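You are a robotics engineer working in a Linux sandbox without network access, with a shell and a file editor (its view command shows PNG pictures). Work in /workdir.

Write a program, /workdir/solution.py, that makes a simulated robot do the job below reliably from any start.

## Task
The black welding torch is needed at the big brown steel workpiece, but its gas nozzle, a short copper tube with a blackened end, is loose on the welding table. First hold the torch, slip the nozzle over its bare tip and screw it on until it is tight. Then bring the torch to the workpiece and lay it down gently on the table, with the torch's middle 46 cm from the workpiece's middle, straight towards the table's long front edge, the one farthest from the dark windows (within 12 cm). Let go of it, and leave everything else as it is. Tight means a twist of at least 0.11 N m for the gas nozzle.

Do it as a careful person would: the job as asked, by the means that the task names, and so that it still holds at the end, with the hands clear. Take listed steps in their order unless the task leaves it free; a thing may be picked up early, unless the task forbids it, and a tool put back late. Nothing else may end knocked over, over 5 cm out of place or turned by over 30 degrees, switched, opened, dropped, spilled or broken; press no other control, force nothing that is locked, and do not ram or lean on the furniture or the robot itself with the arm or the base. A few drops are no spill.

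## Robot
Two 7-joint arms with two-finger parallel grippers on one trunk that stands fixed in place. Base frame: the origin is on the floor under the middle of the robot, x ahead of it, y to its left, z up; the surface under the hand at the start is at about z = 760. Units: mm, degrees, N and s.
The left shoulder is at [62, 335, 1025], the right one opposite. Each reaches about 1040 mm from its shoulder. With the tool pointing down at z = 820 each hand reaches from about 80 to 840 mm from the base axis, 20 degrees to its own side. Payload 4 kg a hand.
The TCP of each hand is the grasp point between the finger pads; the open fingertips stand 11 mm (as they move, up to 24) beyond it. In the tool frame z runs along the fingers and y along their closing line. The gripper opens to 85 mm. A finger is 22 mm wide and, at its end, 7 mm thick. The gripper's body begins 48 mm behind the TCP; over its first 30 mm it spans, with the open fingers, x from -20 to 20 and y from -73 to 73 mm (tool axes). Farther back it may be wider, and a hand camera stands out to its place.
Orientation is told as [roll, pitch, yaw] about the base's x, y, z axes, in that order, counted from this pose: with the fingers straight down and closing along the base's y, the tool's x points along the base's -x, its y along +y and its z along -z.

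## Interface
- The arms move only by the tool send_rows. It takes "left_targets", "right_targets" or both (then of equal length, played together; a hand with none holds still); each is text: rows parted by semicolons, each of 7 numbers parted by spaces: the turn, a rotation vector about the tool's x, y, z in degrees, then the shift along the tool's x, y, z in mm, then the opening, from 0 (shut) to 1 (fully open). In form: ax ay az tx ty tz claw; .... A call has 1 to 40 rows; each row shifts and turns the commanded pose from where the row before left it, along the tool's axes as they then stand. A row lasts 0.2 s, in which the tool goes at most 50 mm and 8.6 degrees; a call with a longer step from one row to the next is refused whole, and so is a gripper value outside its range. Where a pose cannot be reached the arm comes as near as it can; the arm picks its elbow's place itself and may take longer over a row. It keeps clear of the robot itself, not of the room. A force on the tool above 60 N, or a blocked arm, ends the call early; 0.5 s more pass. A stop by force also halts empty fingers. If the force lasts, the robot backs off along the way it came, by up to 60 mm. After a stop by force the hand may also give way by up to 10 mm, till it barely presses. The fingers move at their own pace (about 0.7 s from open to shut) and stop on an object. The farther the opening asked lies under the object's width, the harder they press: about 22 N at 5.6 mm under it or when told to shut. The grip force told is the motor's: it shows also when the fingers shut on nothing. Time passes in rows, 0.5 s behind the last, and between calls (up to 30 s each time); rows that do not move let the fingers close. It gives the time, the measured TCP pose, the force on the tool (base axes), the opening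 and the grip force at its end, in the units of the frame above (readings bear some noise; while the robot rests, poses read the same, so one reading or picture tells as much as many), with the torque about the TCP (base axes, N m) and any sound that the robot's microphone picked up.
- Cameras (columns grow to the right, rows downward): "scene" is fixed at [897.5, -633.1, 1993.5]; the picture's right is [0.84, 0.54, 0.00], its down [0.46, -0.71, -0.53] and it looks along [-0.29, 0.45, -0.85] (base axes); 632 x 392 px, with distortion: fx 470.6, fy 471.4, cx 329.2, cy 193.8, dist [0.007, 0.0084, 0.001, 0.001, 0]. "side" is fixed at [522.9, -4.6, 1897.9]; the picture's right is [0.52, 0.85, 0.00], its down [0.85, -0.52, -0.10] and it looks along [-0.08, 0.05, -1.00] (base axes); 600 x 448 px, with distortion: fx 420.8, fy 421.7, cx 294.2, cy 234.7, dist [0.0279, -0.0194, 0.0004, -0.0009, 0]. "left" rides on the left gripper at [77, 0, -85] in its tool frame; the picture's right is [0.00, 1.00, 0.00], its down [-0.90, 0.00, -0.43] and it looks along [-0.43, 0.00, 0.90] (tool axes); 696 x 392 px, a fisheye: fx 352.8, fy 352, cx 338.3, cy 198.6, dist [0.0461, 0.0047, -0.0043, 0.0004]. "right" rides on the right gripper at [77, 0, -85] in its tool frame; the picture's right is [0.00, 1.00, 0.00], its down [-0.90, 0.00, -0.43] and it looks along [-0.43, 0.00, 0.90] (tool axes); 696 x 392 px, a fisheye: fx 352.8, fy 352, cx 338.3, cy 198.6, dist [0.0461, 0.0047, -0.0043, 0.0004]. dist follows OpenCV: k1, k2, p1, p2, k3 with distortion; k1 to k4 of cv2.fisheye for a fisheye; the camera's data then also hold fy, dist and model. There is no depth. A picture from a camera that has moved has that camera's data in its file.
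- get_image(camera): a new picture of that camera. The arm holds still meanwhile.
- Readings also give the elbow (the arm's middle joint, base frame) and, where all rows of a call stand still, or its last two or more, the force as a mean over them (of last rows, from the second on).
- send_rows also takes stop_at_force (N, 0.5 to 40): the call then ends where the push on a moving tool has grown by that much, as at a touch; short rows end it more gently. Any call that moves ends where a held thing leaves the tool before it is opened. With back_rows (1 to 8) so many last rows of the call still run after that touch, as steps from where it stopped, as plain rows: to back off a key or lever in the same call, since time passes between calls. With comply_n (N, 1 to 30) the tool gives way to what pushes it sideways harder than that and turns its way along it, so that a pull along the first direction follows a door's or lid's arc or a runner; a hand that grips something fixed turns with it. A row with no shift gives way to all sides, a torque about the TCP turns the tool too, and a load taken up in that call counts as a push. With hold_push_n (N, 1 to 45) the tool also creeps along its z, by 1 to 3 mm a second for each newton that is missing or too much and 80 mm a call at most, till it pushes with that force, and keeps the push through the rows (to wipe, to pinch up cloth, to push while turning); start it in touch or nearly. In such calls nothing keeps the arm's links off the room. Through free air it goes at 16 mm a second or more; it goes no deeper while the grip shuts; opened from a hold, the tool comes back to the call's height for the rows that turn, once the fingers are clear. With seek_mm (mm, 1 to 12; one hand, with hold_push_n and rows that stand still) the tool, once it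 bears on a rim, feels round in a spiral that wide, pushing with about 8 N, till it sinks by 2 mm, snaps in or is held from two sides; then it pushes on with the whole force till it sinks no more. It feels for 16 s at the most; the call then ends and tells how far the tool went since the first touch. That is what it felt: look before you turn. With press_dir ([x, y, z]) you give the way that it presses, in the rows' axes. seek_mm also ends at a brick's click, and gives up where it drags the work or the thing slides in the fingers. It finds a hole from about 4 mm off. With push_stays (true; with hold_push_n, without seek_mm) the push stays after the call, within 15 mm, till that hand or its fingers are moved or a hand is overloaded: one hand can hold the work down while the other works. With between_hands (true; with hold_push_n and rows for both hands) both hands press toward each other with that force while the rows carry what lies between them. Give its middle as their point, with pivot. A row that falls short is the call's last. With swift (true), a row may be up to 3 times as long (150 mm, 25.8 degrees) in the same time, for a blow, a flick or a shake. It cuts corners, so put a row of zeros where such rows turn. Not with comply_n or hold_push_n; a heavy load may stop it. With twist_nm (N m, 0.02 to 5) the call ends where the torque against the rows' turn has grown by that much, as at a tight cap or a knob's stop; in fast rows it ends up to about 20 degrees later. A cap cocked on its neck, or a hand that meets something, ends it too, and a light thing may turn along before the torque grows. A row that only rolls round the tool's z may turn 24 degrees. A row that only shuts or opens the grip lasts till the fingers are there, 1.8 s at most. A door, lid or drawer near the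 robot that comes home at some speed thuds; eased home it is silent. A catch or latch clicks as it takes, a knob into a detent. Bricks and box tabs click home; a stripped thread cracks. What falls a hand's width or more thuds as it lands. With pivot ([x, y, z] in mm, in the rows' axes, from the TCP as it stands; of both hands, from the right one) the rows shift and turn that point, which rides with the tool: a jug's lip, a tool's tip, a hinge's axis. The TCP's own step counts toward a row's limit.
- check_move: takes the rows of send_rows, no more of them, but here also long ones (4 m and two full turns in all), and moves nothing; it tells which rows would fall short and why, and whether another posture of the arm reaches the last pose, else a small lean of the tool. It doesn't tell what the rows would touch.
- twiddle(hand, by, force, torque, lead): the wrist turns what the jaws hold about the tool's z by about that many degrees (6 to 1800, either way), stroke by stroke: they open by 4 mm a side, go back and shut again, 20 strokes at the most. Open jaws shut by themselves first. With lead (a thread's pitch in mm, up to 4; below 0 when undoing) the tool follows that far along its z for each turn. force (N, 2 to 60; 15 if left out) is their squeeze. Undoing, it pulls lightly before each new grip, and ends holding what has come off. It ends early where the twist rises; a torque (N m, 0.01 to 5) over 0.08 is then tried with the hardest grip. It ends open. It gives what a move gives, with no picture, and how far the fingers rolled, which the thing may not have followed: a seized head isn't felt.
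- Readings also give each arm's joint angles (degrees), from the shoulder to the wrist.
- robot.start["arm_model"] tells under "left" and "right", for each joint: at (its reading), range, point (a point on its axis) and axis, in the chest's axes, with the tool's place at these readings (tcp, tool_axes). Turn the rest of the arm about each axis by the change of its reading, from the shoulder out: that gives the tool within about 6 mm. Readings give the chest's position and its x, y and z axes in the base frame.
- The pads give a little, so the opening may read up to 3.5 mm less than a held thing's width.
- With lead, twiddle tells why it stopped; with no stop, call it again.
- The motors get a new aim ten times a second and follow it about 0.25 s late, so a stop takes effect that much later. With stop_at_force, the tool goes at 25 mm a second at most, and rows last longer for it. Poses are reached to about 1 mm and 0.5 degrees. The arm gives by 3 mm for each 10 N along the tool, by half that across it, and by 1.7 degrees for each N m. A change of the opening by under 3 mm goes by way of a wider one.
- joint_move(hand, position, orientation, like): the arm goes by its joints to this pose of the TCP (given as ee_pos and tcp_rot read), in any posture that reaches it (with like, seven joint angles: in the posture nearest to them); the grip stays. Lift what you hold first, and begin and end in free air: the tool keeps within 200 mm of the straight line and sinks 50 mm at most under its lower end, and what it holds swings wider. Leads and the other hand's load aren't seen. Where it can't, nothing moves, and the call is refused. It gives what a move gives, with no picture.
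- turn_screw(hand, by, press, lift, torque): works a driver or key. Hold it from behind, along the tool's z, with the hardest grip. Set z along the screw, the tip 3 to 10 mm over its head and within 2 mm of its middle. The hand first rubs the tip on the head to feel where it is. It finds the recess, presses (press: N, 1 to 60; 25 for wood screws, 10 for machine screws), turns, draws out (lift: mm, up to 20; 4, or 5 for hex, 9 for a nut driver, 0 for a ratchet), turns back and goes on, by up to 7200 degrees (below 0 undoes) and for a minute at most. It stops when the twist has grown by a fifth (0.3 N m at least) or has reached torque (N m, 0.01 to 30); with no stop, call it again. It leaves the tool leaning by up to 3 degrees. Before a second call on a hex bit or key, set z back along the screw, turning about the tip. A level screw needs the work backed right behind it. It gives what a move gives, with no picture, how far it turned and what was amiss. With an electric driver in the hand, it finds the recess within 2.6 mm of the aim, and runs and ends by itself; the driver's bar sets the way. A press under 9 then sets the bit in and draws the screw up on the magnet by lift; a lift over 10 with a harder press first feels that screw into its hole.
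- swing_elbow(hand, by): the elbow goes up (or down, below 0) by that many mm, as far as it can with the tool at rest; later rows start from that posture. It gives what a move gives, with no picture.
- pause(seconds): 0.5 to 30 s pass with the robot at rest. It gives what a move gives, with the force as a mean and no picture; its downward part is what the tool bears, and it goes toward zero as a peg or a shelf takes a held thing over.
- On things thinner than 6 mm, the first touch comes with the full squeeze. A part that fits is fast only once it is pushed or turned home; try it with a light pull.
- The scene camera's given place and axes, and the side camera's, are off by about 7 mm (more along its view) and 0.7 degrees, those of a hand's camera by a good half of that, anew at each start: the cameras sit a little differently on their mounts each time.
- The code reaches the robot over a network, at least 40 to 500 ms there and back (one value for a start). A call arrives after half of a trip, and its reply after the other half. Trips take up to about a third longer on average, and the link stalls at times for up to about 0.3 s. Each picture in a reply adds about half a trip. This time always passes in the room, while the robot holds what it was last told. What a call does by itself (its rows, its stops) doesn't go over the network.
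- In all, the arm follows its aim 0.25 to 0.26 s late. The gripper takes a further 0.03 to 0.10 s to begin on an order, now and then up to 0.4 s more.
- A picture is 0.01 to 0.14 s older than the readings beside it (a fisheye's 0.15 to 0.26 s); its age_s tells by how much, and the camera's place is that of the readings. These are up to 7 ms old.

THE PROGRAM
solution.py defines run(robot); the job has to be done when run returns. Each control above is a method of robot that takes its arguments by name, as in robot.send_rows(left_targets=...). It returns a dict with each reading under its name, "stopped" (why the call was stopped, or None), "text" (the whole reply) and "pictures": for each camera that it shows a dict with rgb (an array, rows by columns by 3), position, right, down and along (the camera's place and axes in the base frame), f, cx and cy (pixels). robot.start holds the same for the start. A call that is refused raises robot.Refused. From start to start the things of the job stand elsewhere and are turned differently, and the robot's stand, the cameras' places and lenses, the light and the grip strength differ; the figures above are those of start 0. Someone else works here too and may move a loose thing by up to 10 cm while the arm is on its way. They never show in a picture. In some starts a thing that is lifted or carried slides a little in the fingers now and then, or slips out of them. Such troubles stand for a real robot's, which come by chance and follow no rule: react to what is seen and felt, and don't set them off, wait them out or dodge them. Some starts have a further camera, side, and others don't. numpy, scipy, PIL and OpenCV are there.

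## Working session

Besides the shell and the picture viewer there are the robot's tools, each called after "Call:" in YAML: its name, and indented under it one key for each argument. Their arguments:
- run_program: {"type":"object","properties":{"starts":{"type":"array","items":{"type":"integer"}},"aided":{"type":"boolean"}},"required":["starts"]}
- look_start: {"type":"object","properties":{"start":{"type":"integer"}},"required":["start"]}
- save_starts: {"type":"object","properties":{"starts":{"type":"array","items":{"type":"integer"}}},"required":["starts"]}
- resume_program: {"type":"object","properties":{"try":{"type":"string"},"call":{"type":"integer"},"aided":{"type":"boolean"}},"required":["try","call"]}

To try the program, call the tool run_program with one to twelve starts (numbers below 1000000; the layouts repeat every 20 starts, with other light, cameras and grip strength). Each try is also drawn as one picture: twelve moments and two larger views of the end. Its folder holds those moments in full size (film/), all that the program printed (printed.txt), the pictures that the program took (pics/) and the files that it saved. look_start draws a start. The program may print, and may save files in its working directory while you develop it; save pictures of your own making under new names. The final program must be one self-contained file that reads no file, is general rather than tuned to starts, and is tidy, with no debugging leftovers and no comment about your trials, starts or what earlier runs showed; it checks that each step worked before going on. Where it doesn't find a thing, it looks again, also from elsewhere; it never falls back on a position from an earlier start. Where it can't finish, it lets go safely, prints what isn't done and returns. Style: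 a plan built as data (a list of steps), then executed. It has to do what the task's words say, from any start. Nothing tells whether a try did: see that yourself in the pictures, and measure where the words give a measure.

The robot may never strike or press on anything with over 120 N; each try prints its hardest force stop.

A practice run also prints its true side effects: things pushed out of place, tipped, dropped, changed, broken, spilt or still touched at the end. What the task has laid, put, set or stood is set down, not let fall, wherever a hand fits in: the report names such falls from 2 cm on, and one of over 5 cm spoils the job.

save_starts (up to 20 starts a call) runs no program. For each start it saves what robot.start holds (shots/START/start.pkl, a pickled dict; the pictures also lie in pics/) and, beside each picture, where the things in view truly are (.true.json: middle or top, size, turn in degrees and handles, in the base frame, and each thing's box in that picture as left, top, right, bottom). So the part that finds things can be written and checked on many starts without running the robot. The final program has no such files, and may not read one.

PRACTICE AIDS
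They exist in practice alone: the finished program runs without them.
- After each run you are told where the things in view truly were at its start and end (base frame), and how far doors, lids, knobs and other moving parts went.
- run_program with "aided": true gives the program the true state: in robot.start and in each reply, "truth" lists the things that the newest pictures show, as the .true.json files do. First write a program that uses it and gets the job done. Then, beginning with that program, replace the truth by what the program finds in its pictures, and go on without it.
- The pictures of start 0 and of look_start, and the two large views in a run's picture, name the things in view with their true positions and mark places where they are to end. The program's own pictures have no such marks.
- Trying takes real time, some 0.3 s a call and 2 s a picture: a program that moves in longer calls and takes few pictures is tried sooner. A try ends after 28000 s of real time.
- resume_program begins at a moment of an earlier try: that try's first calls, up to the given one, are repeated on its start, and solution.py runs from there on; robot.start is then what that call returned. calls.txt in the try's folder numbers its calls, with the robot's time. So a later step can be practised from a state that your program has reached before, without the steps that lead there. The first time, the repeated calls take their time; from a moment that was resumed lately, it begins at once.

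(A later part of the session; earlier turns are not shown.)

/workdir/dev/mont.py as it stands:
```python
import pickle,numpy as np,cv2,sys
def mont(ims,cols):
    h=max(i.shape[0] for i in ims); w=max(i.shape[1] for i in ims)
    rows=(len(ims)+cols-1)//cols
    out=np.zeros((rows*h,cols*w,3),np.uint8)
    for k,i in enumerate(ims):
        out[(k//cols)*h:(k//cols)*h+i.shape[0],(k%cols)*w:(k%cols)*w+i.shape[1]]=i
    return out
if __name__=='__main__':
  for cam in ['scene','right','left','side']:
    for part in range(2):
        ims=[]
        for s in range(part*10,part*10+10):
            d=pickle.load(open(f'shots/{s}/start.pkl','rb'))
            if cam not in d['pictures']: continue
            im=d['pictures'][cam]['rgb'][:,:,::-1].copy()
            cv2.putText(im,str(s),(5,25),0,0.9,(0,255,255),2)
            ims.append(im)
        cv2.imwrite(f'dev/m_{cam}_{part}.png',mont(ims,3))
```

View /workdir/dev/m_right_0.png

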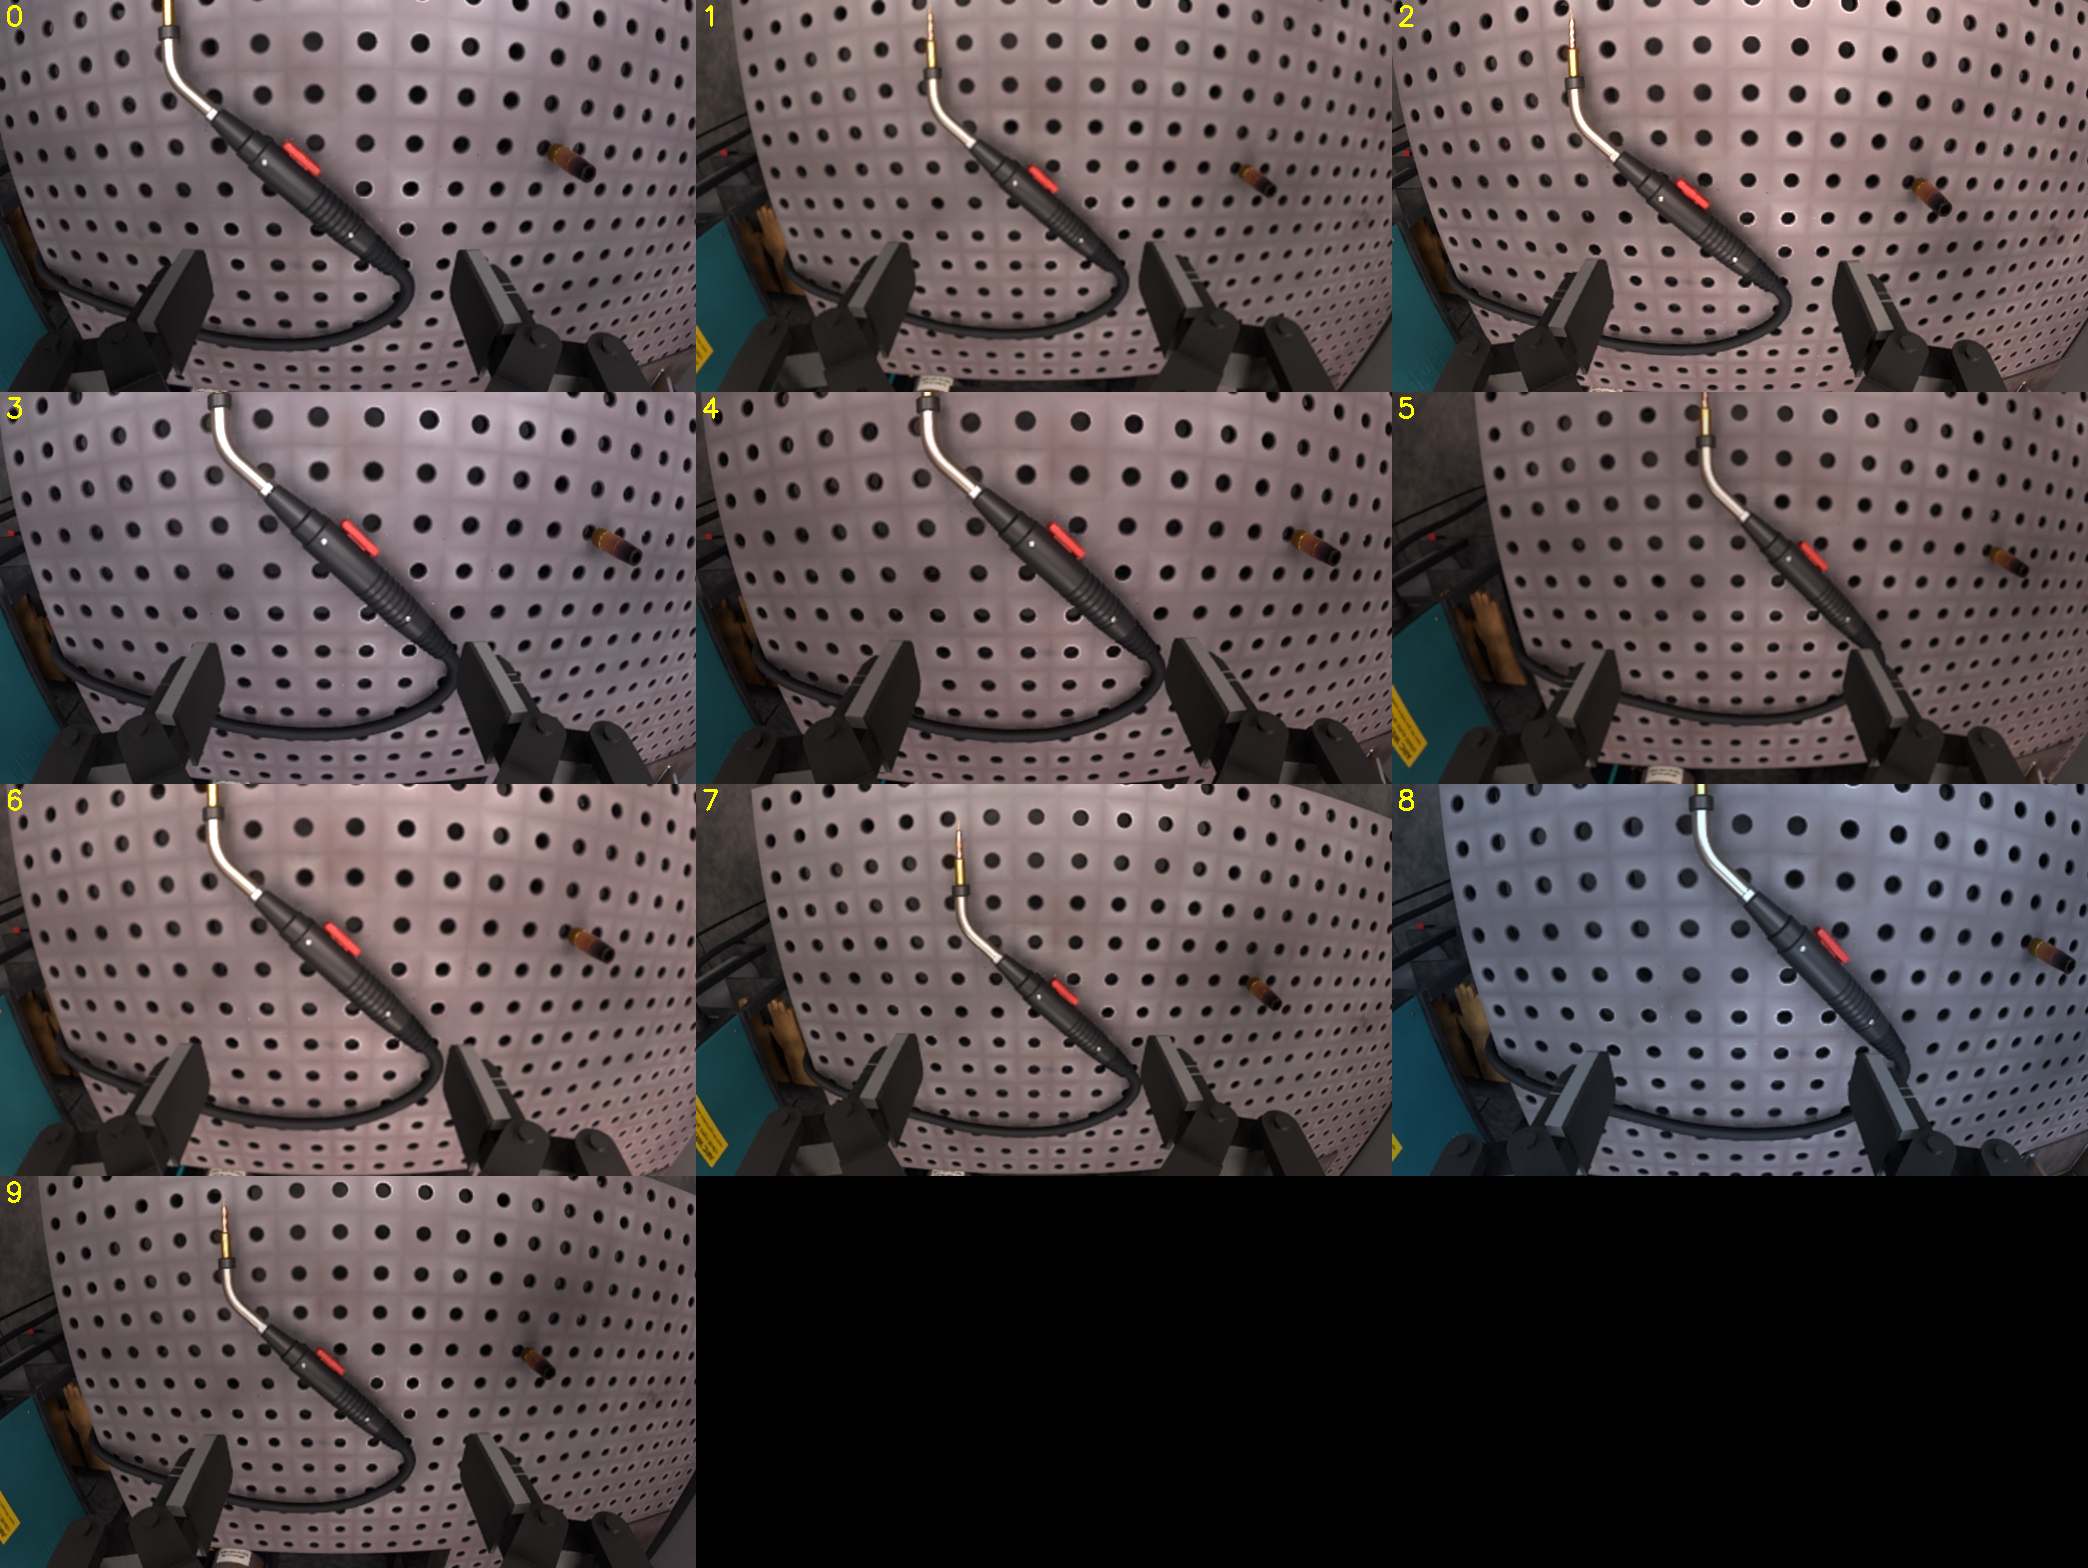

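View /workdir/dev/m_side_0.png

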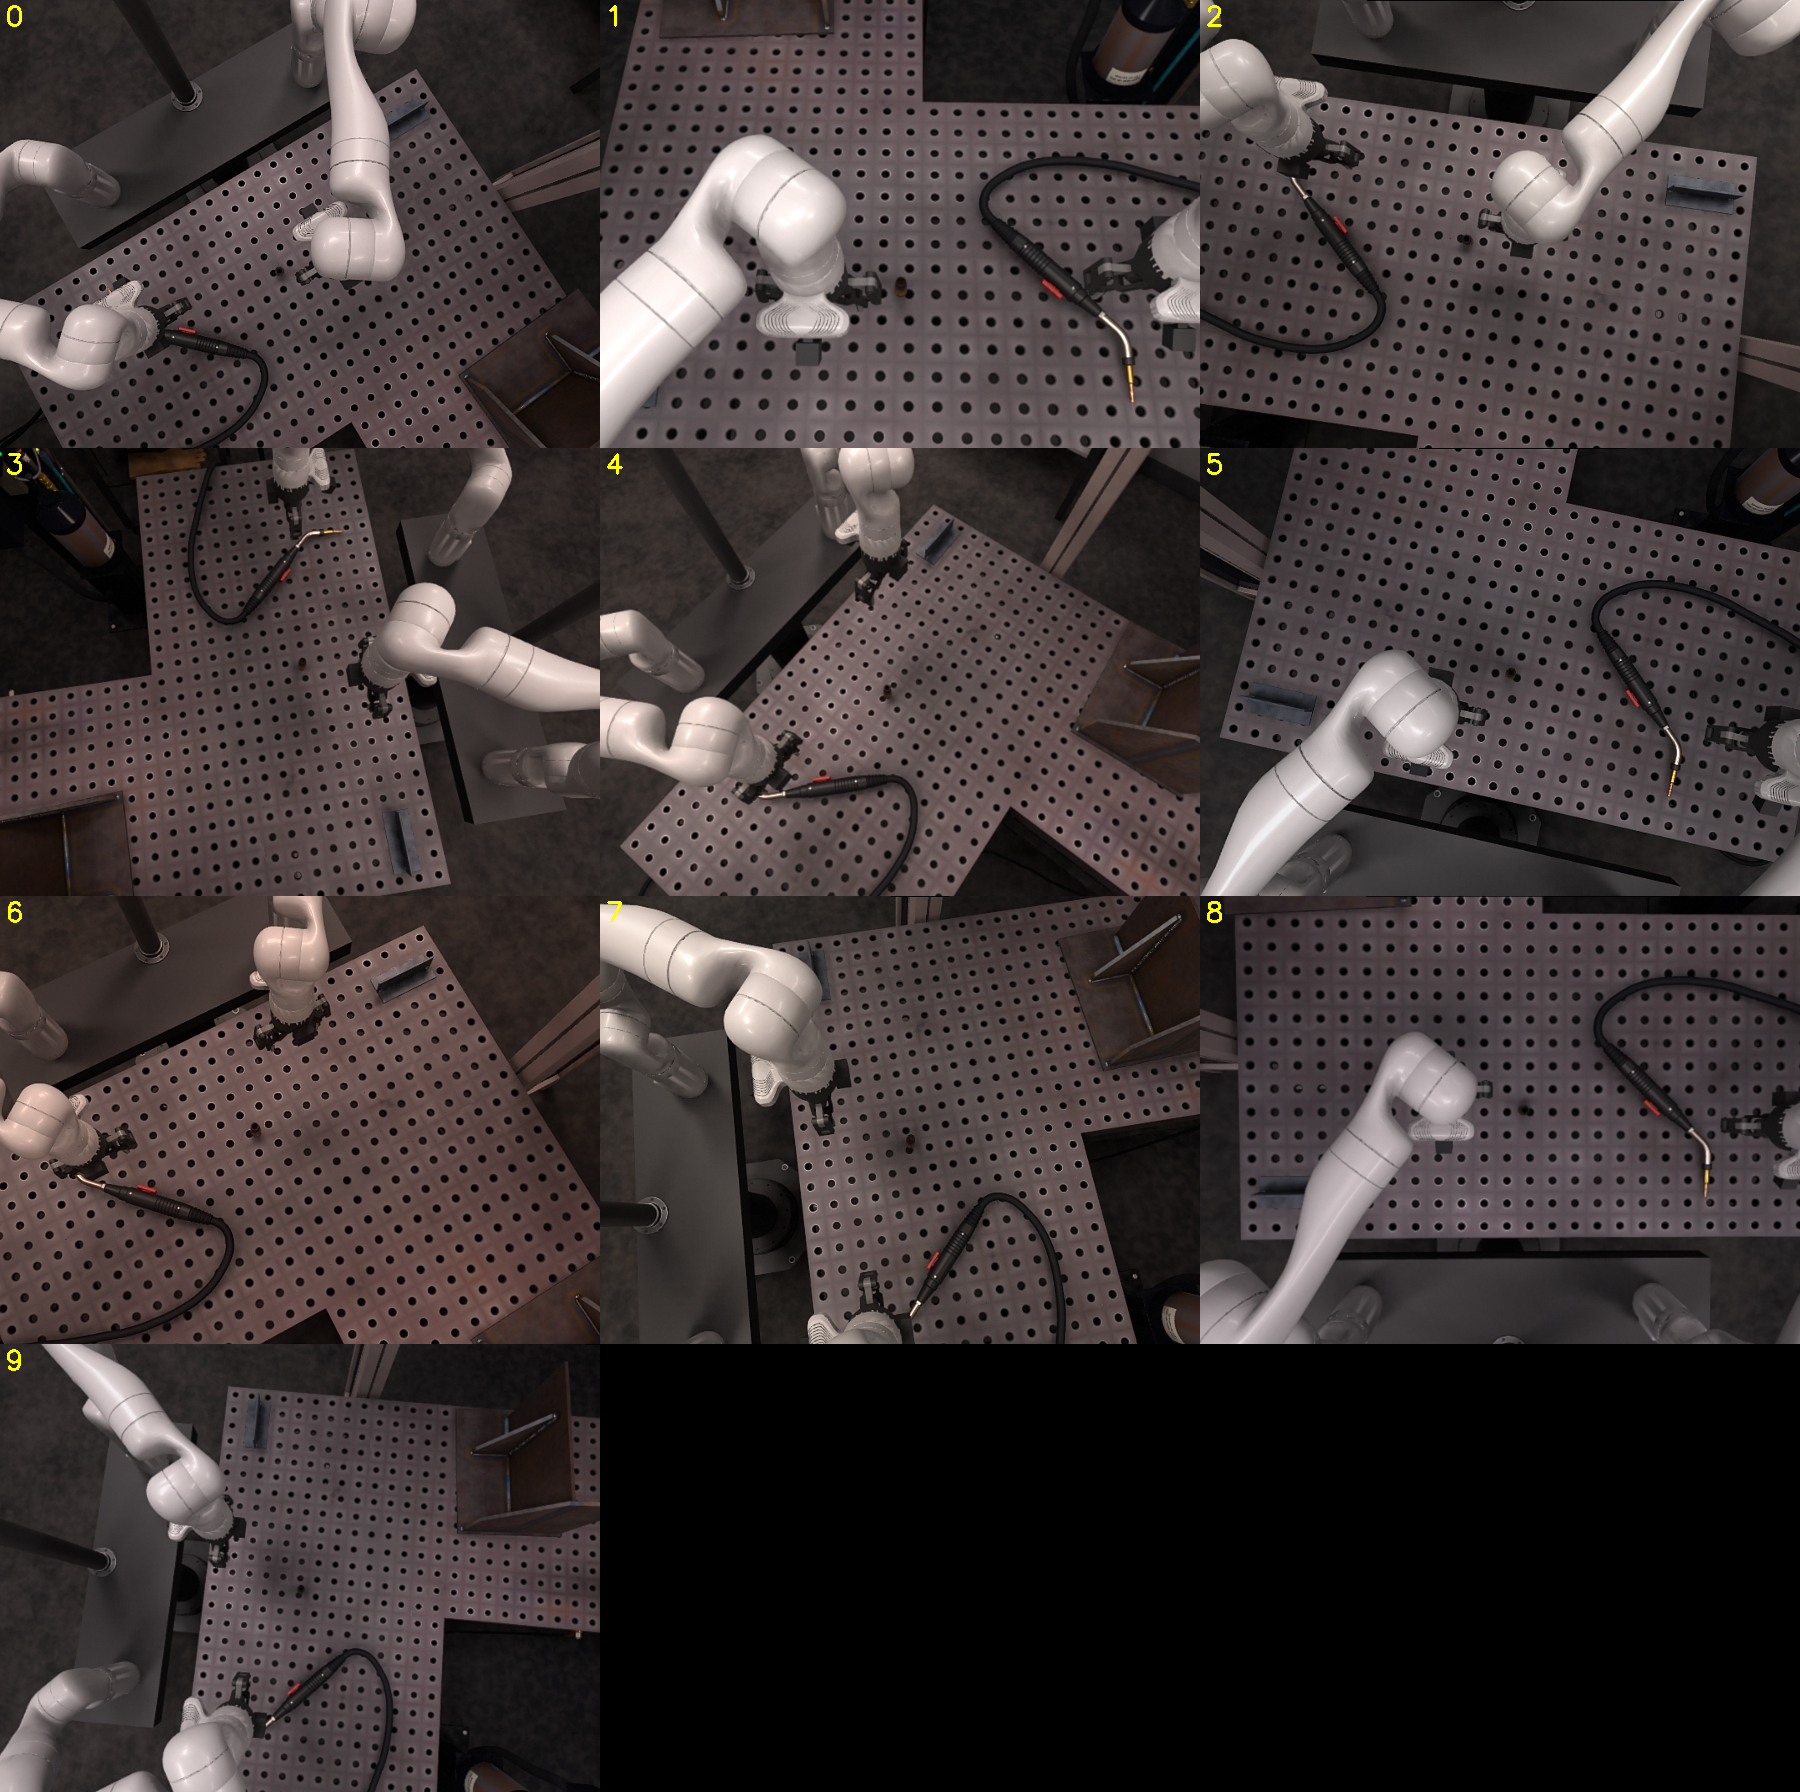

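```bash
cd /workdir; cat > dev/xlib.py <<'E'
import pickle, time
import numpy as np, cv2
from scipy.spatial.transform import Rotation as Rot
np.set_printoptions(precision=2,suppress=True,linewidth=160)
R0=np.diag([-1.,1.,-1.])
def rpy(r,p,y): return Rot.from_euler('xyz',[r,p,y],degrees=True).as_matrix()@R0
def torpy(R): return Rot.from_matrix(R@R0).as_euler('xyz',degrees=True)
def unit(v): v=np.asarray(v,float); return v/np.linalg.norm(v)
def frame(z,x):
    z=unit(z); x=unit(np.asarray(x,float)-z*np.dot(x,z)); return np.column_stack([x,np.cross(z,x),z])
class X:
    def __init__(s,robot):
        s.r=robot; s.last=dict(robot.start); s.open={h:min(1,s.last[h+'_grip_width']/85) for h in('left','right')}; s.shots=[]
    def upd(s,d,show=False):
        s.last.update({k:v for k,v in d.items()})
        if d.get('stopped'): print('STOPPED',d['stopped'])
        if show: print(d['text'])
        return d
    def pose(s,h): return np.array(s.last[h+'_ee_pos'],float),rpy(*s.last[h+'_tcp_rot'])
    def rows(s,h,p,R,op,step=40,ang=8,n=None):
        p0,Ra=s.pose(h)
        p=np.asarray(p,float)
        rv=Rot.from_matrix(Ra.T@R).as_rotvec()
        n=n or int(max(1,np.ceil(np.linalg.norm(p-p0)/step),np.ceil(np.degrees(np.linalg.norm(rv))/ang)))
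        out=[]
        for i in range(n):
            Ri=Ra@Rot.from_rotvec(rv*i/n).as_matrix()
            t=Ri.T@(p-p0)/n
            out.append(' '.join('%.3f'%v for v in [*np.degrees(rv/n),*t,op]))
        return out
    def move(s,h,p,R=None,op=None,step=40,ang=8,show=False,**kw):
        if R is None: R=s.pose(h)[1]
        if op is not None: s.open[h]=op
        rows=s.rows(h,p,R,s.open[h],step,ang)
        for i in range(0,len(rows),40):
            d=s.upd(s.r.send_rows(**{h+'_targets':';'.join(rows[i:i+40])},**kw),show)
            if d.get('stopped'): break
        q,Q=s.pose(h)
        print('move',h,np.asarray(p,float),'err',q-p,'rot',np.degrees(Rot.from_matrix(Q@R.T).as_rotvec()),'F',s.last[h+'_ft_force'],s.last[h+'_ft_torque'],'w',s.last[h+'_grip_width'],'t',s.last['clock'])
        return d
    def grip(s,h,op,show=False):
        s.open[h]=op
        d=s.upd(s.r.send_rows(**{h+'_targets':'0 0 0 0 0 0 %.3f'%op}),show)
        print('grip',h,s.last[h+'_grip_width'],s.last[h+'_finger_force'],s.last[h+'_ft_force'])
        return d
    def shot(s,cam,tag=''):
        d=s.r.get_image(camera=cam); s.upd(d)
        s.shots.append(dict(tag=tag,cam=cam,pic=d['pictures'][cam],state={k:v for k,v in s.last.items() if k not in('pictures',)}))
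        for t in d.get('truth',[]) or []:
            if isinstance(t,dict) and t['name']!='welding table': print('   truth',{k:v for k,v in t.items() if k not in('box','moves','shut_open','size')})
        return d['pictures'][cam]
    def save(s): pickle.dump(s.shots,open('shots.pkl','wb'))
E
cat > dev/e1.py <<'E'
def run(robot):
    x=X(robot)
    print([k for k in robot.start]); print(robot.start.get('truth'))
    d=x.move('left',[600,250,1100],rpy(0,-45,0),show=True); print(d.keys(), list(d['pictures']))
    x.shot('left','wp')
    x.move('left',[600,350,1200],rpy(0,-70,0)); x.shot('left','wp2')
    x.move('left',[500,-30,900],rpy(0,0,0)); x.shot('left','noz')
    x.move('left',[500,0,860],rpy(-40,0,-90)@np.eye(3) if False else rpy(0,-35,-90)); x.shot('left','noz2')
    x.move('left',[500,250,1000],rpy(0,0,0))
    for p,R in [([340,-430,850],rpy(0,0,0)),([340,-430,850],rpy(0,0,90)),([450,-390,900],rpy(0,0,-45)),([565,-287,950],rpy(0,0,45))]:
        x.move('right',p,R); x.shot('right','torch')
    x.move('right',[565,-287,830],rpy(0,0,45)); x.shot('right','pre')
    x.move('right',[565,-287,785],rpy(0,0,45),op=0.75,step=15); 
    x.grip('right',0,True); x.shot('right','held')
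    x.move('right',[565,-287,830],step=10); x.upd(robot.pause(seconds=1),True); x.shot('right','lift')
    x.move('right',[565,-287,950],step=20); x.upd(robot.pause(seconds=1),True); x.shot('right','lift'); x.shot('scene','lift')
    x.save()
E
cat dev/xlib.py dev/e1.py > solution.py
```

```text
(no output)
```

Call:
run_program:
  starts: [0]
  aided: true

```text
start 0: the program ran to its end; ended at 48 s after 29 calls; force stops 0; side effects: torch is still touched; picture: runs/003_start0/film.png
truly, at the start (base frame, mm): welding torch middle [471.0, -327.0, 771.0], turned -90.0 degrees; welding table top [686.0, -72.0, 760.0], turned -90.0 degrees; torch trigger middle [506.0, -313.0, 774.0], slid to -0.0 (shut 0.0, open 4.0); gas nozzle middle [500.0, -30.0, 793.0], turned -90.0 degrees
truly, at the end (base frame, mm): welding torch middle [472.0, -324.0, 930.0], turned -91.0 degrees; welding table top [686.0, -72.0, 760.0], turned -90.0 degrees; torch trigger middle [507.0, -311.0, 935.0], slid to -0.0 (shut 0.0, open 4.0); gas nozzle middle [500.0, -30.0, 793.0], turned -90.0 degrees; tee joint test piece middle [320.0, 470.0, 785.0], turned -90.0 degrees
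truly, parts that move: torch trigger slides from 0 (shut) to 4 (open) mm: -0 at the start, -0 to -0 on the way, -0 at the end
, [0.0002, -0.0001, 1.0]]
   truth {'name': 'welding torch', 'centre': [472.0, -324.0, 810.0], 'yaw': -91.0, 'tilt': 100, 'foot_top_z': [748.0, 872.0], 'handles': [[566.0, -286.0, 822.0]]}
   truth {'name': 'torch trigger', 'centre': [507.0, -311.0, 814.0], 'axis': [0.68, -0.7, 0.2], 'now': -0.0}
   truth {'name': 'gas nozzle', 'centre': [500.0, -30.0, 793.0], 'yaw': -90.0, 'tilt': 0, 'foot_top_z': [760.0, 826.0]}
   truth {'name': 'tee joint test piece', 'centre': [320.0, 470.0, 785.0], 'yaw': -90.0, 'tilt': 0, 'foot_top_z': [760.0, 810.0]}
move right [ 565. -287.  950.] err [ 0.6 -0.3 -0.8] rot [-0.14  0.28 -0.2 ] F [0.4, -0.9, -10.1] [0.15, 0.08, -0.23] w 36.7 t 45.3
clock: 47.1
left_ee_pos: [499.8, 251.7, 999.5]
left_tcp_rot: [-0.1, 0.2, 0.1]
left_ft_force: [-0.8, -0.4, 0.1]
left_mean force: [0.02, 0.14, -0.07]
left_ft_torque: [0.0, 0.01, 0.0]
left_grip_width: 85.0
left_finger_force: 0.1
left_joint angles: [-31.4, 58.1, -99.4, 87.3, 57.9, 99.4, 118.6]
left_elbow: [356.4, 521.8, 1252.7]
right_ee_pos: [565.7, -287.2, 949.5]
right_tcp_rot: [0.5, 0.1, 44.5]
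right_ft_force: [-0.4, -0.5, -9.7]
right_mean force: [-0.2, -1.42, -9.73]
right_ft_torque: [0.11, 0.1, -0.23]
right_grip_width: 36.7
right_finger_force: 22.1
right_joint angles: [-30.0, 69.3, -100.9, 80.1, 70.4, 103.6, 170.0]
right_elbow: [391.9, -537.1, 1179.5]
chest position: [-0.1, -0.0, 1024.9]
chest axes: [[1.0, 0.0, -0.0002], [0.0, 1.0, 0.0001], [0.0002, -0.0001, 1.0]]
   truth {'name': 'welding torch', 'centre': [472.0, -324.0, 930.0], 'yaw': -91.0, 'tilt': 100, 'foot_top_z': [869.0, 992.0], 'handles': [[567.0, -286.0, 942.0]]}
   truth {'name': 'torch trigger', 'centre': [507.0, -311.0, 935.0], 'axis': [0.68, -0.71, 0.19], 'now': -0.0}
   truth {'name': 'gas nozzle', 'centre': [500.0, -30.0, 793.0], 'yaw': -90.0, 'tilt': 0, 'foot_top_z': [760.0, 826.0]}
   truth {'name': 'tee joint test piece', 'centre': [320.0, 470.0, 785.0], 'yaw': -90.0, 'tilt': 0, 'foot_top_z': [760.0, 810.0]}
   truth {'name': 'welding torch', 'centre': [472.0, -324.0, 930.0], 'yaw': -91.0, 'tilt': 100, 'foot_top_z': [869.0, 992.0], 'handles': [[567.0, -286.0, 942.0]]}
   truth {'name': 'torch trigger', 'centre': [507.0, -311.0, 935.0], 'axis': [0.68, -0.71, 0.19], 'now': -0.0}
   truth {'name': 'gas nozzle', 'centre': [500.0, -30.0, 793.0], 'yaw': -90.0, 'tilt': 0, 'foot_top_z': [760.0, 826.0]}
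   truth {'name': 'tee joint test piece', 'centre': [320.0, 470.0, 785.0], 'yaw': -90.0, 'tilt': 0, 'foot_top_z': [760.0, 810.0]}
```

```bash
cd /workdir; ls runs/003_start0 runs/003_start0/pics; cat runs/003_start0/calls.txt | cut -c1-150 | head -40; grep -v truth runs/003_start0/printed.txt | grep -E "^(move|grip|dict_keys|STOP|\[)" | cut -c1-260; python3 - <<'E'
import pickle,cv2,sys
sys.path.insert(0,'dev')
from mont import mont
S=pickle.load(open('runs/003_start0/shots.pkl','rb'))
cv2.imwrite('dev/a.png',mont([s['pic']['rgb'][:,:,::-1] for s in S[:12]],3))
E
```

```text
runs/003_start0:
calls.txt
film
film.png
pics
printed.txt
shots.pkl
solution.py

runs/003_start0/pics:
000_left.json
000_left.png
000_right.json
000_right.png
000_scene.json
000_scene.png
000_side.json
000_side.png
002_left.json
002_left.png
005_left.json
005_left.png
008_left.json
008_left.png
010_left.json
010_left.png
014_right.json
014_right.png
017_right.json
017_right.png
019_right.json
019_right.png
022_right.json
022_right.png
024_right.json
024_right.png
027_right.json
027_right.png
031_right.json
031_right.png
035_right.json
035_right.png
036_scene.json
036_scene.png
1 2.0 s send_rows
2 2.3 s get_image
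3 5.8 s send_rows
4 6.0 s get_image
5 11.4 s send_rows
6 11.7 s get_image
7 15.3 s send_rows
8 15.6 s get_image
9 18.8 s send_rows
10 21.7 s send_rows
11 22.0 s get_image
12 25.9 s send_rows
13 26.2 s get_image
14 30.1 s send_rows
15 30.4 s get_image
16 33.7 s send_rows
17 34.0 s get_image
18 35.5 s send_rows
19 35.8 s get_image
20 37.3 s send_rows
21 38.7 s send_rows
22 39.0 s get_image
23 40.9 s send_rows
24 42.7 s pause
25 43.0 s get_image
26 45.3 s send_rows
27 47.1 s pause
28 47.3 s get_image
29 47.7 s get_image
[{'name': 'welding torch', 'centre': [471.0, -327.0, 771.0], 'size': [242.0, 38.0, 355.0], 'yaw': -90.0, 'tilt': 98, 'foot_top_z': [711.0, 831.0], 'handles': [[565.0, -287.0, 779.0]]}, {'name': 'welding table', 'top': [686.0, -72.0, 760.0], 'size': [1240.0, 42
move left [ 600.  250. 1100.] err [-1.9  0.3  0.7] rot [-0.14 -0.1   0.06] F [0.3, 0.3, 0.3] [0.01, 0.0, 0.01] w 85.0 t 2.0
move left [ 600.  350. 1200.] err [ 2.4 -2.   0.7] rot [0.38 0.1  0.03] F [0.2, -0.4, -0.4] [-0.02, -0.01, -0.01] w 85.0 t 5.8
move left [500. -30. 900.] err [ 0.8 -1.  -0.1] rot [-0.1  0.  -0.1] F [0.9, 0.2, 0.6] [-0.01, 0.01, 0.03] w 85.0 t 11.4
move left [500.   0. 860.] err [-1.3 -1.6  4. ] rot [2.57 2.74 8.54] F [-0.2, -0.8, 1.1] [0.0, -0.01, 0.01] w 85.0 t 15.3
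move left [ 500.  250. 1000.] err [-0.4  2.4 -0.1] rot [-0.2  0.2  0.3] F [0.8, 0.4, 0.5] [0.0, 0.01, 0.01] w 85.0 t 18.8
move right [ 340. -430.  850.] err [-0.8 -1.4 -1.6] rot [-0.  -0.1 -0.1] F [-1.0, 0.7, -0.7] [-0.02, -0.03, 0.02] w 85.1 t 21.7
move right [ 340. -430.  850.] err [0.1 1.1 1.1] rot [  0.    0.  -20.3] F [0.3, 0.0, 0.4] [0.0, 0.01, -0.03] w 85.1 t 25.9
move right [ 450. -390.  900.] err [0.2 0.7 0.4] rot [-0.21  0.07 -0.3 ] F [-0.1, 0.0, -0.7] [-0.01, 0.05, 0.01] w 85.1 t 30.1
move right [ 565. -287.  950.] err [-0.4  1.5 -0.2] rot [ 0.   -0.14  0.6 ] F [0.9, -0.1, 0.0] [-0.03, -0.01, 0.01] w 85.1 t 33.7
move right [ 565. -287.  830.] err [-0.5  0.4 -0.5] rot [-0.   -0.14 -0.  ] F [0.3, 0.1, -0.3] [-0.02, -0.02, -0.02] w 85.1 t 35.5
move right [ 565. -287.  785.] err [-1.  -1.6  1. ] rot [0. 0. 0.] F [0.2, -0.1, 0.6] [0.05, 0.05, -0.03] w 64.4 t 37.3
grip right 37.2 21.7 [-0.3, -0.4, -0.5]
move right [ 565. -287.  830.] err [-0.1  0.1 -0.6] rot [ 0.42 -0.   -0.4 ] F [0.6, -0.6, -8.3] [0.17, -0.11, -0.12] w 36.7 t 40.9
move right [ 565. -287.  950.] err [ 0.6 -0.3 -0.8] rot [-0.14  0.28 -0.2 ] F [0.4, -0.9, -10.1] [0.15, 0.08, -0.23] w 36.7 t 45.3
```

View /workdir/dev/a.png

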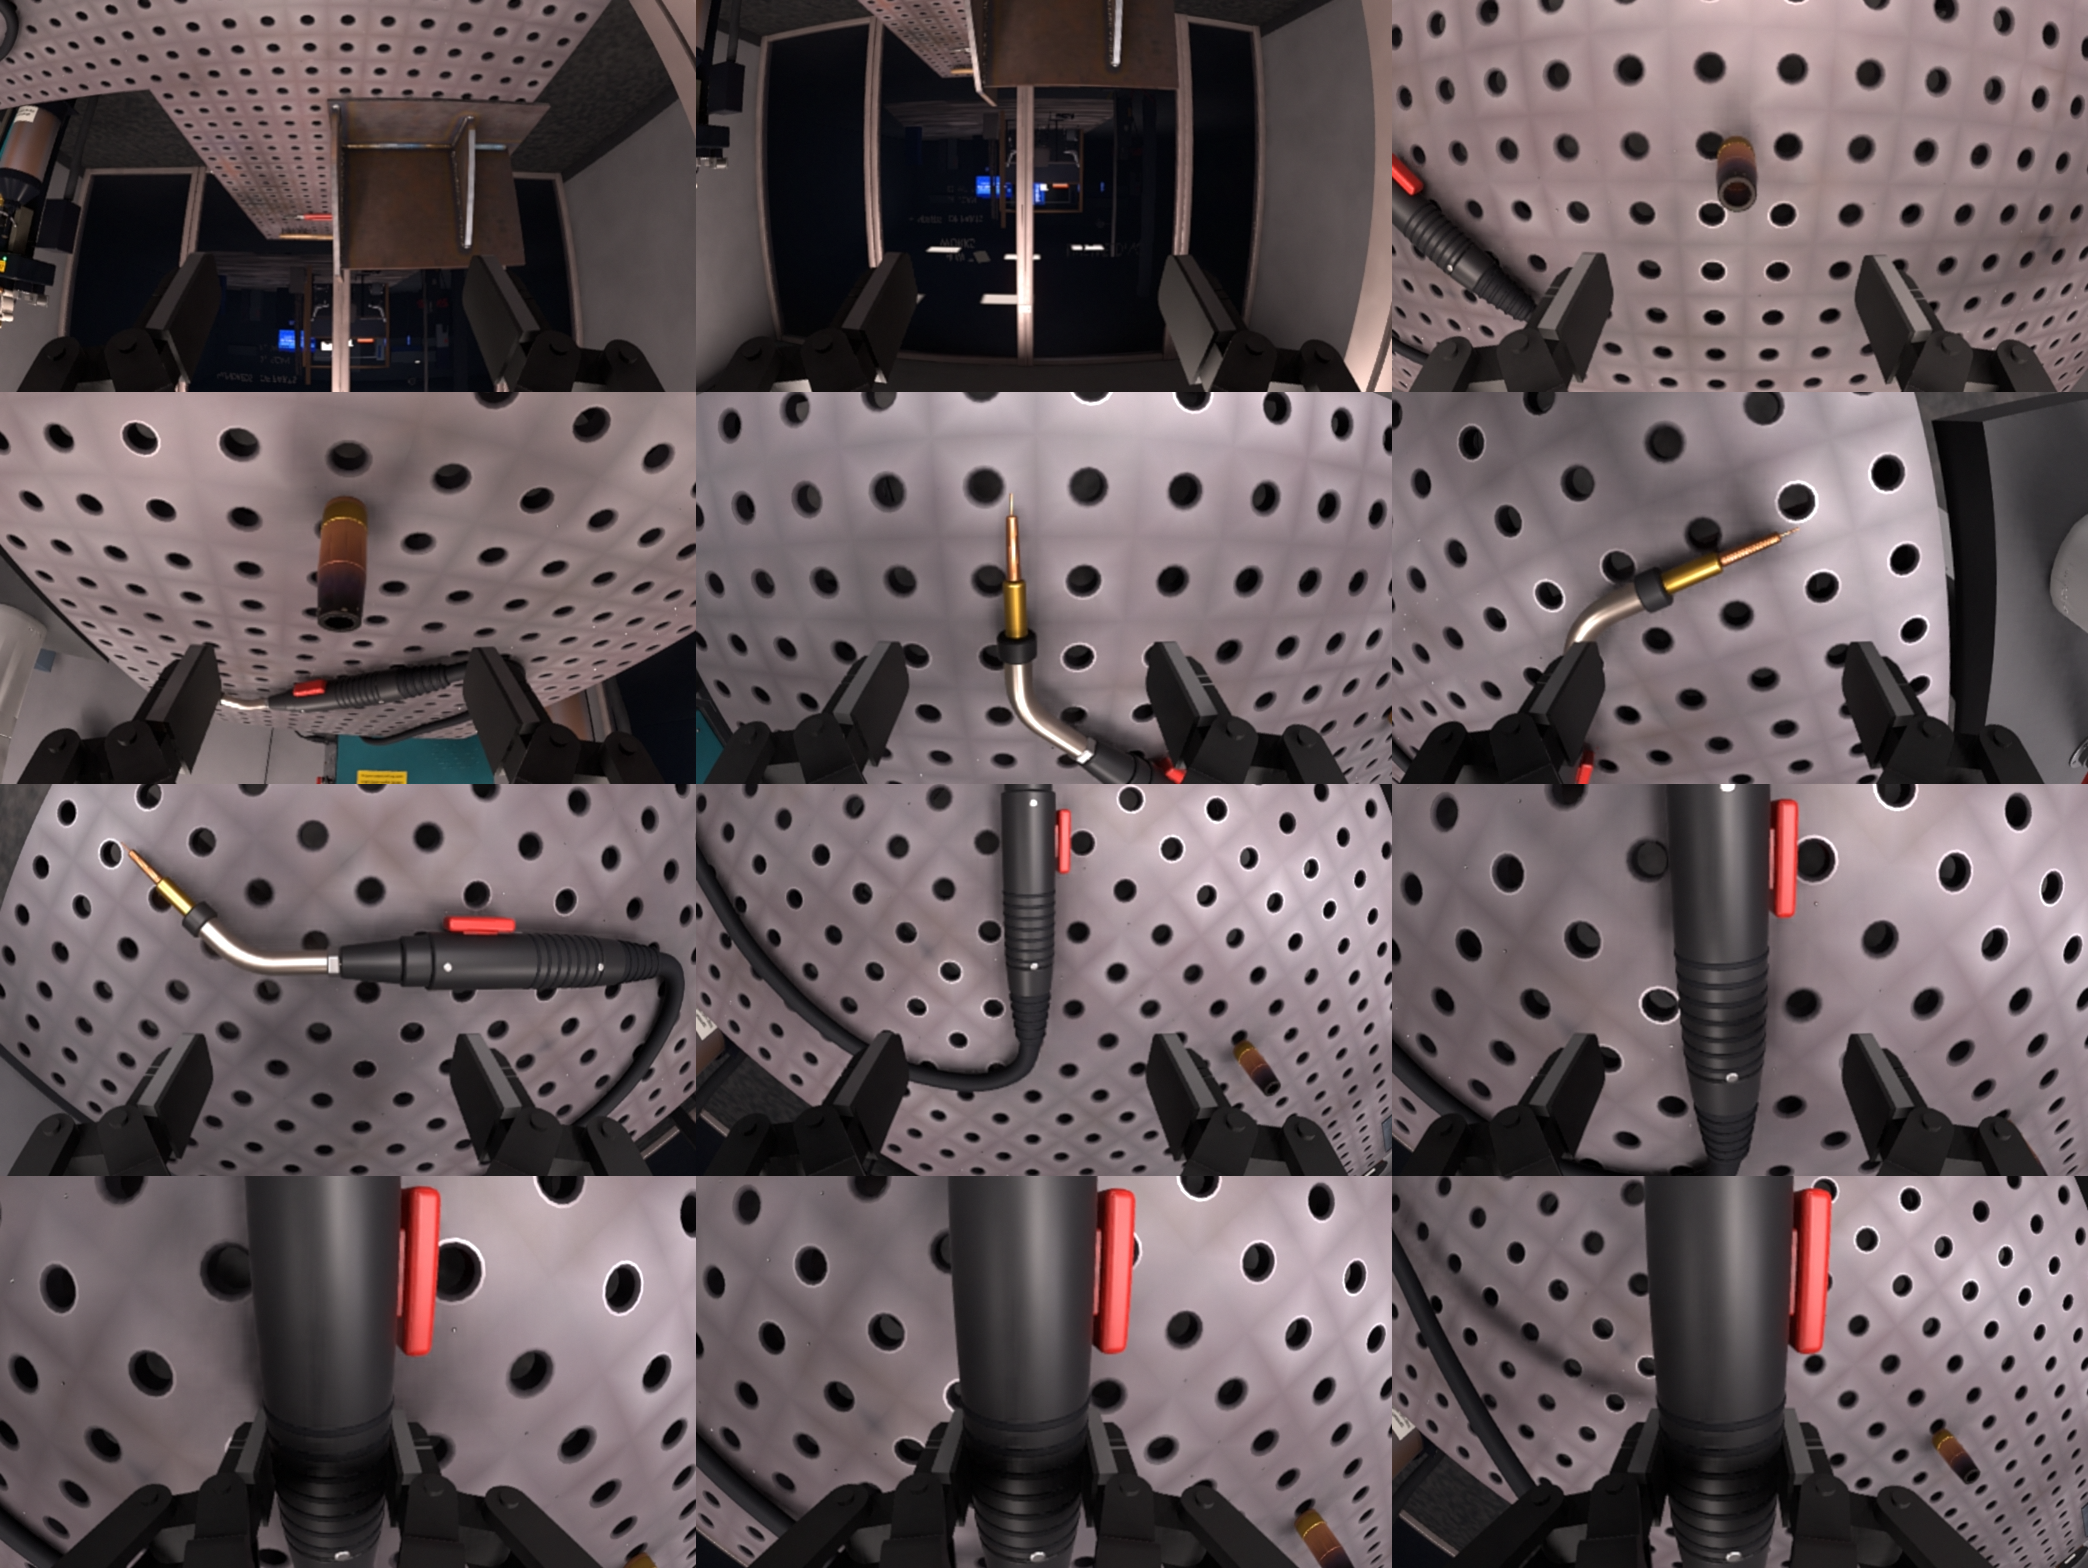

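```bash
cd /workdir; cat > dev/cam.py <<'E'
import numpy as np, cv2
from scipy.spatial.transform import Rotation as Rot
from scipy.optimize import least_squares
from scipy import ndimage
np.set_printoptions(precision=2,suppress=True,linewidth=160)
class View:
    def __init__(s,pic,fix=None):
        s.pic=pic; s.rgb=pic['rgb']
        A=np.column_stack([pic['right'],pic['down'],pic['along']]).astype(float)
        s.A0=Rot.from_matrix(A).as_matrix(); s.o0=np.array(pic['position'],float)
        s.f=np.array([pic['f'],pic.get('fy',pic['f'])]); s.c=np.array([pic['cx'],pic['cy']])
        s.k=np.array(pic.get('dist',[0]*5),float); s.fish=pic.get('model')=='fisheye'
        s.setfix(np.zeros(6) if fix is None else fix)
    def setfix(s,fix):
        s.o=s.o0+s.A0@fix[:3]; s.A=s.A0@Rot.from_rotvec(np.radians(fix[3:6])).as_matrix()
    def project(s,P):
        q=(np.asarray(P,float)-s.o)@s.A
        k=s.k
        if s.fish:
            r=np.hypot(q[...,0],q[...,1])+1e-9; t=np.arctan2(r,q[...,2]); t2=t*t
            d=t*(1+t2*(k[0]+t2*(k[1]+t2*(k[2]+t2*k[3]))))
            return q[...,:2]*(d/r)[...,None]*s.f+s.c
        z=np.maximum(q[...,2],1e-3); x=q[...,0]/z;y=q[...,1]/z;r2=x*x+y*y
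        g=1+r2*(k[0]+r2*(k[1]+r2*k[4]))
        return np.stack([x*g+2*k[2]*x*y+k[3]*(r2+2*x*x),y*g+k[2]*(r2+2*y*y)+2*k[3]*x*y],-1)*s.f+s.c
    def rays(s,uv):
        uv=np.asarray(uv,float); m=(uv-s.c)/s.f; k=s.k
        if s.fish:
            d=np.linalg.norm(m,axis=-1)+1e-12; t=d.copy()
            for _ in range(10):
                t2=t*t; t=d/(1+t2*(k[0]+t2*(k[1]+t2*(k[2]+t2*k[3]))))
            q=np.concatenate([m*(np.sin(t)/d)[...,None],np.cos(t)[...,None]],-1)
        else:
            n=cv2.undistortPoints(m.reshape(-1,1,2),np.eye(3),k).reshape(m.shape)
            q=np.concatenate([n,np.ones(n.shape[:-1]+(1,))],-1); q/=np.linalg.norm(q,axis=-1,keepdims=True)
        return q@s.A.T
    def on_plane(s,uv,z):
        d=s.rays(uv); return s.o+d*((z-s.o[2])/d[...,2])[...,None]
    def sample(s,P,img=None):
        uv=s.project(P).astype(np.float32)
        return cv2.remap(s.rgb if img is None else img,uv[...,0],uv[...,1],cv2.INTER_CUBIC)
    def plane(s,o,ex,ey,us,vs):
        P=np.asarray(o,float)+np.asarray(ex,float)*us[None,:,None]+np.asarray(ey,float)*vs[:,None,None]
        return s.sample(P)
def holes(v,z=760):
    g=cv2.cvtColor(v.rgb,cv2.COLOR_RGB2GRAY).astype(np.float32)
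    bg=cv2.morphologyEx(cv2.GaussianBlur(g,(0,0),2),cv2.MORPH_CLOSE,cv2.getStructuringElement(cv2.MORPH_ELLIPSE,(61,61)))
    bg=cv2.medianBlur(g.astype(np.uint8),91).astype(np.float32)
    m=(g<0.5*bg).astype(np.uint8)
    cs,_=cv2.findContours(m,cv2.RETR_EXTERNAL,cv2.CHAIN_APPROX_NONE)
    out=[]
    for c in cs:
        c=c[:,0].astype(float)
        if len(c)<16 or c.min()<1 or c[:,0].max()>g.shape[1]-2 or c[:,1].max()>g.shape[0]-2: continue
        d=v.rays(c)
        if d[:,2].max()>-0.6: continue
        P=v.on_plane(c,z)[:,:2]
        m0=P.mean(0);Q=P-m0
        sol=np.linalg.lstsq(np.c_[2*Q,np.ones(len(Q))],(Q**2).sum(1),rcond=None)[0]
        r=np.sqrt(sol[2]+sol[0]**2+sol[1]**2); e=np.std(np.linalg.norm(Q-sol[:2],axis=1))
        if 6<r<10 and e<0.6: out.append([*v.project(np.r_[m0+sol[:2],z]),r,e])
    return np.array(out).reshape(-1,4)
E
cat > dev/c1.py <<'E'
import sys;sys.path.insert(0,'dev')
from cam import *
import pickle
S=pickle.load(open('runs/003_start0/shots.pkl','rb'))
st=pickle.load(open('shots/0/start.pkl','rb'))
for cam,idx in(('left',[2,3]),('right',[4,5,6,7,8])):
    V=[View(st['pictures'][cam])]+[View(S[i]['pic']) for i in idx]
    H=[holes(v) for v in V]
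    for v,h in zip(V,H):
        P=v.on_plane(h[:,:2],760)
        ph=np.angle(np.exp(2j*np.pi*P[:,:2]/50).mean(0))*50/2/np.pi
        print(len(h),'r',h[:,2].mean(),'phase',ph)
    def res(x,freez):
        out=[]
        for v,h in zip(V,H):
            v.setfix(x[:6]); P=v.on_plane(h[:,:2],760+(x[9] if freez else 0))[:,:2]-[500,0]
            c,s=np.cos(x[8]/1000),np.sin(x[8]/1000)
            Q=P@np.array([[c,-s],[s,c]])-x[6:8]
            out.append(((Q+25)%50-25).ravel())
        return np.concatenate(out)
    for fz in(0,1):
        r=least_squares(res,np.r_[np.zeros(6),ph,0,0],args=(fz,),loss='soft_l1',f_scale=0.4)
        print(cam,r.x,np.std(r.fun),np.median(abs(r.fun)))
E
python3 dev/c1.py
```

```text
108 r 7.579471150045692 phase [-6.13  6.43]
48 r 8.198713600194877 phase [-6.62  4.77]
9 r 8.425647514924684 phase [-2.51  9.69]
left [-1.06  2.89  8.34  0.23 -0.1  -0.72 -4.08  3.09  2.06  0.  ] 1.527725728553055 0.4193669412789873
left [ 34.2   83.26 -77.79   0.21  -0.09  -0.65  31.55  38.63   0.8  112.34] 1.5238863088205306 0.41943748360509403
86 r 7.7428704155663635 phase [-9.65 -1.64]
24 r 8.304284018222488 phase [-12.22  -4.23]
20 r 8.511113602485324 phase [-6.28 -6.56]
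42 r 8.048308661599052 phase [-10.86  -0.88]
62 r 8.004883132276973 phase [-4.99 -4.35]
18 r 8.575065663209308 phase [-5.33 -3.93]
right [ 4.94  3.24  5.6   0.07 -0.24 -0.   -5.82  0.38 -0.16  0.  ] 1.836940801656636 0.6582146819727939
right [   3.22  254.15 -517.05    0.15   -0.14    0.01   -5.4     0.08   -0.12  579.69] 1.6051757121325159 0.39266584740640553
```

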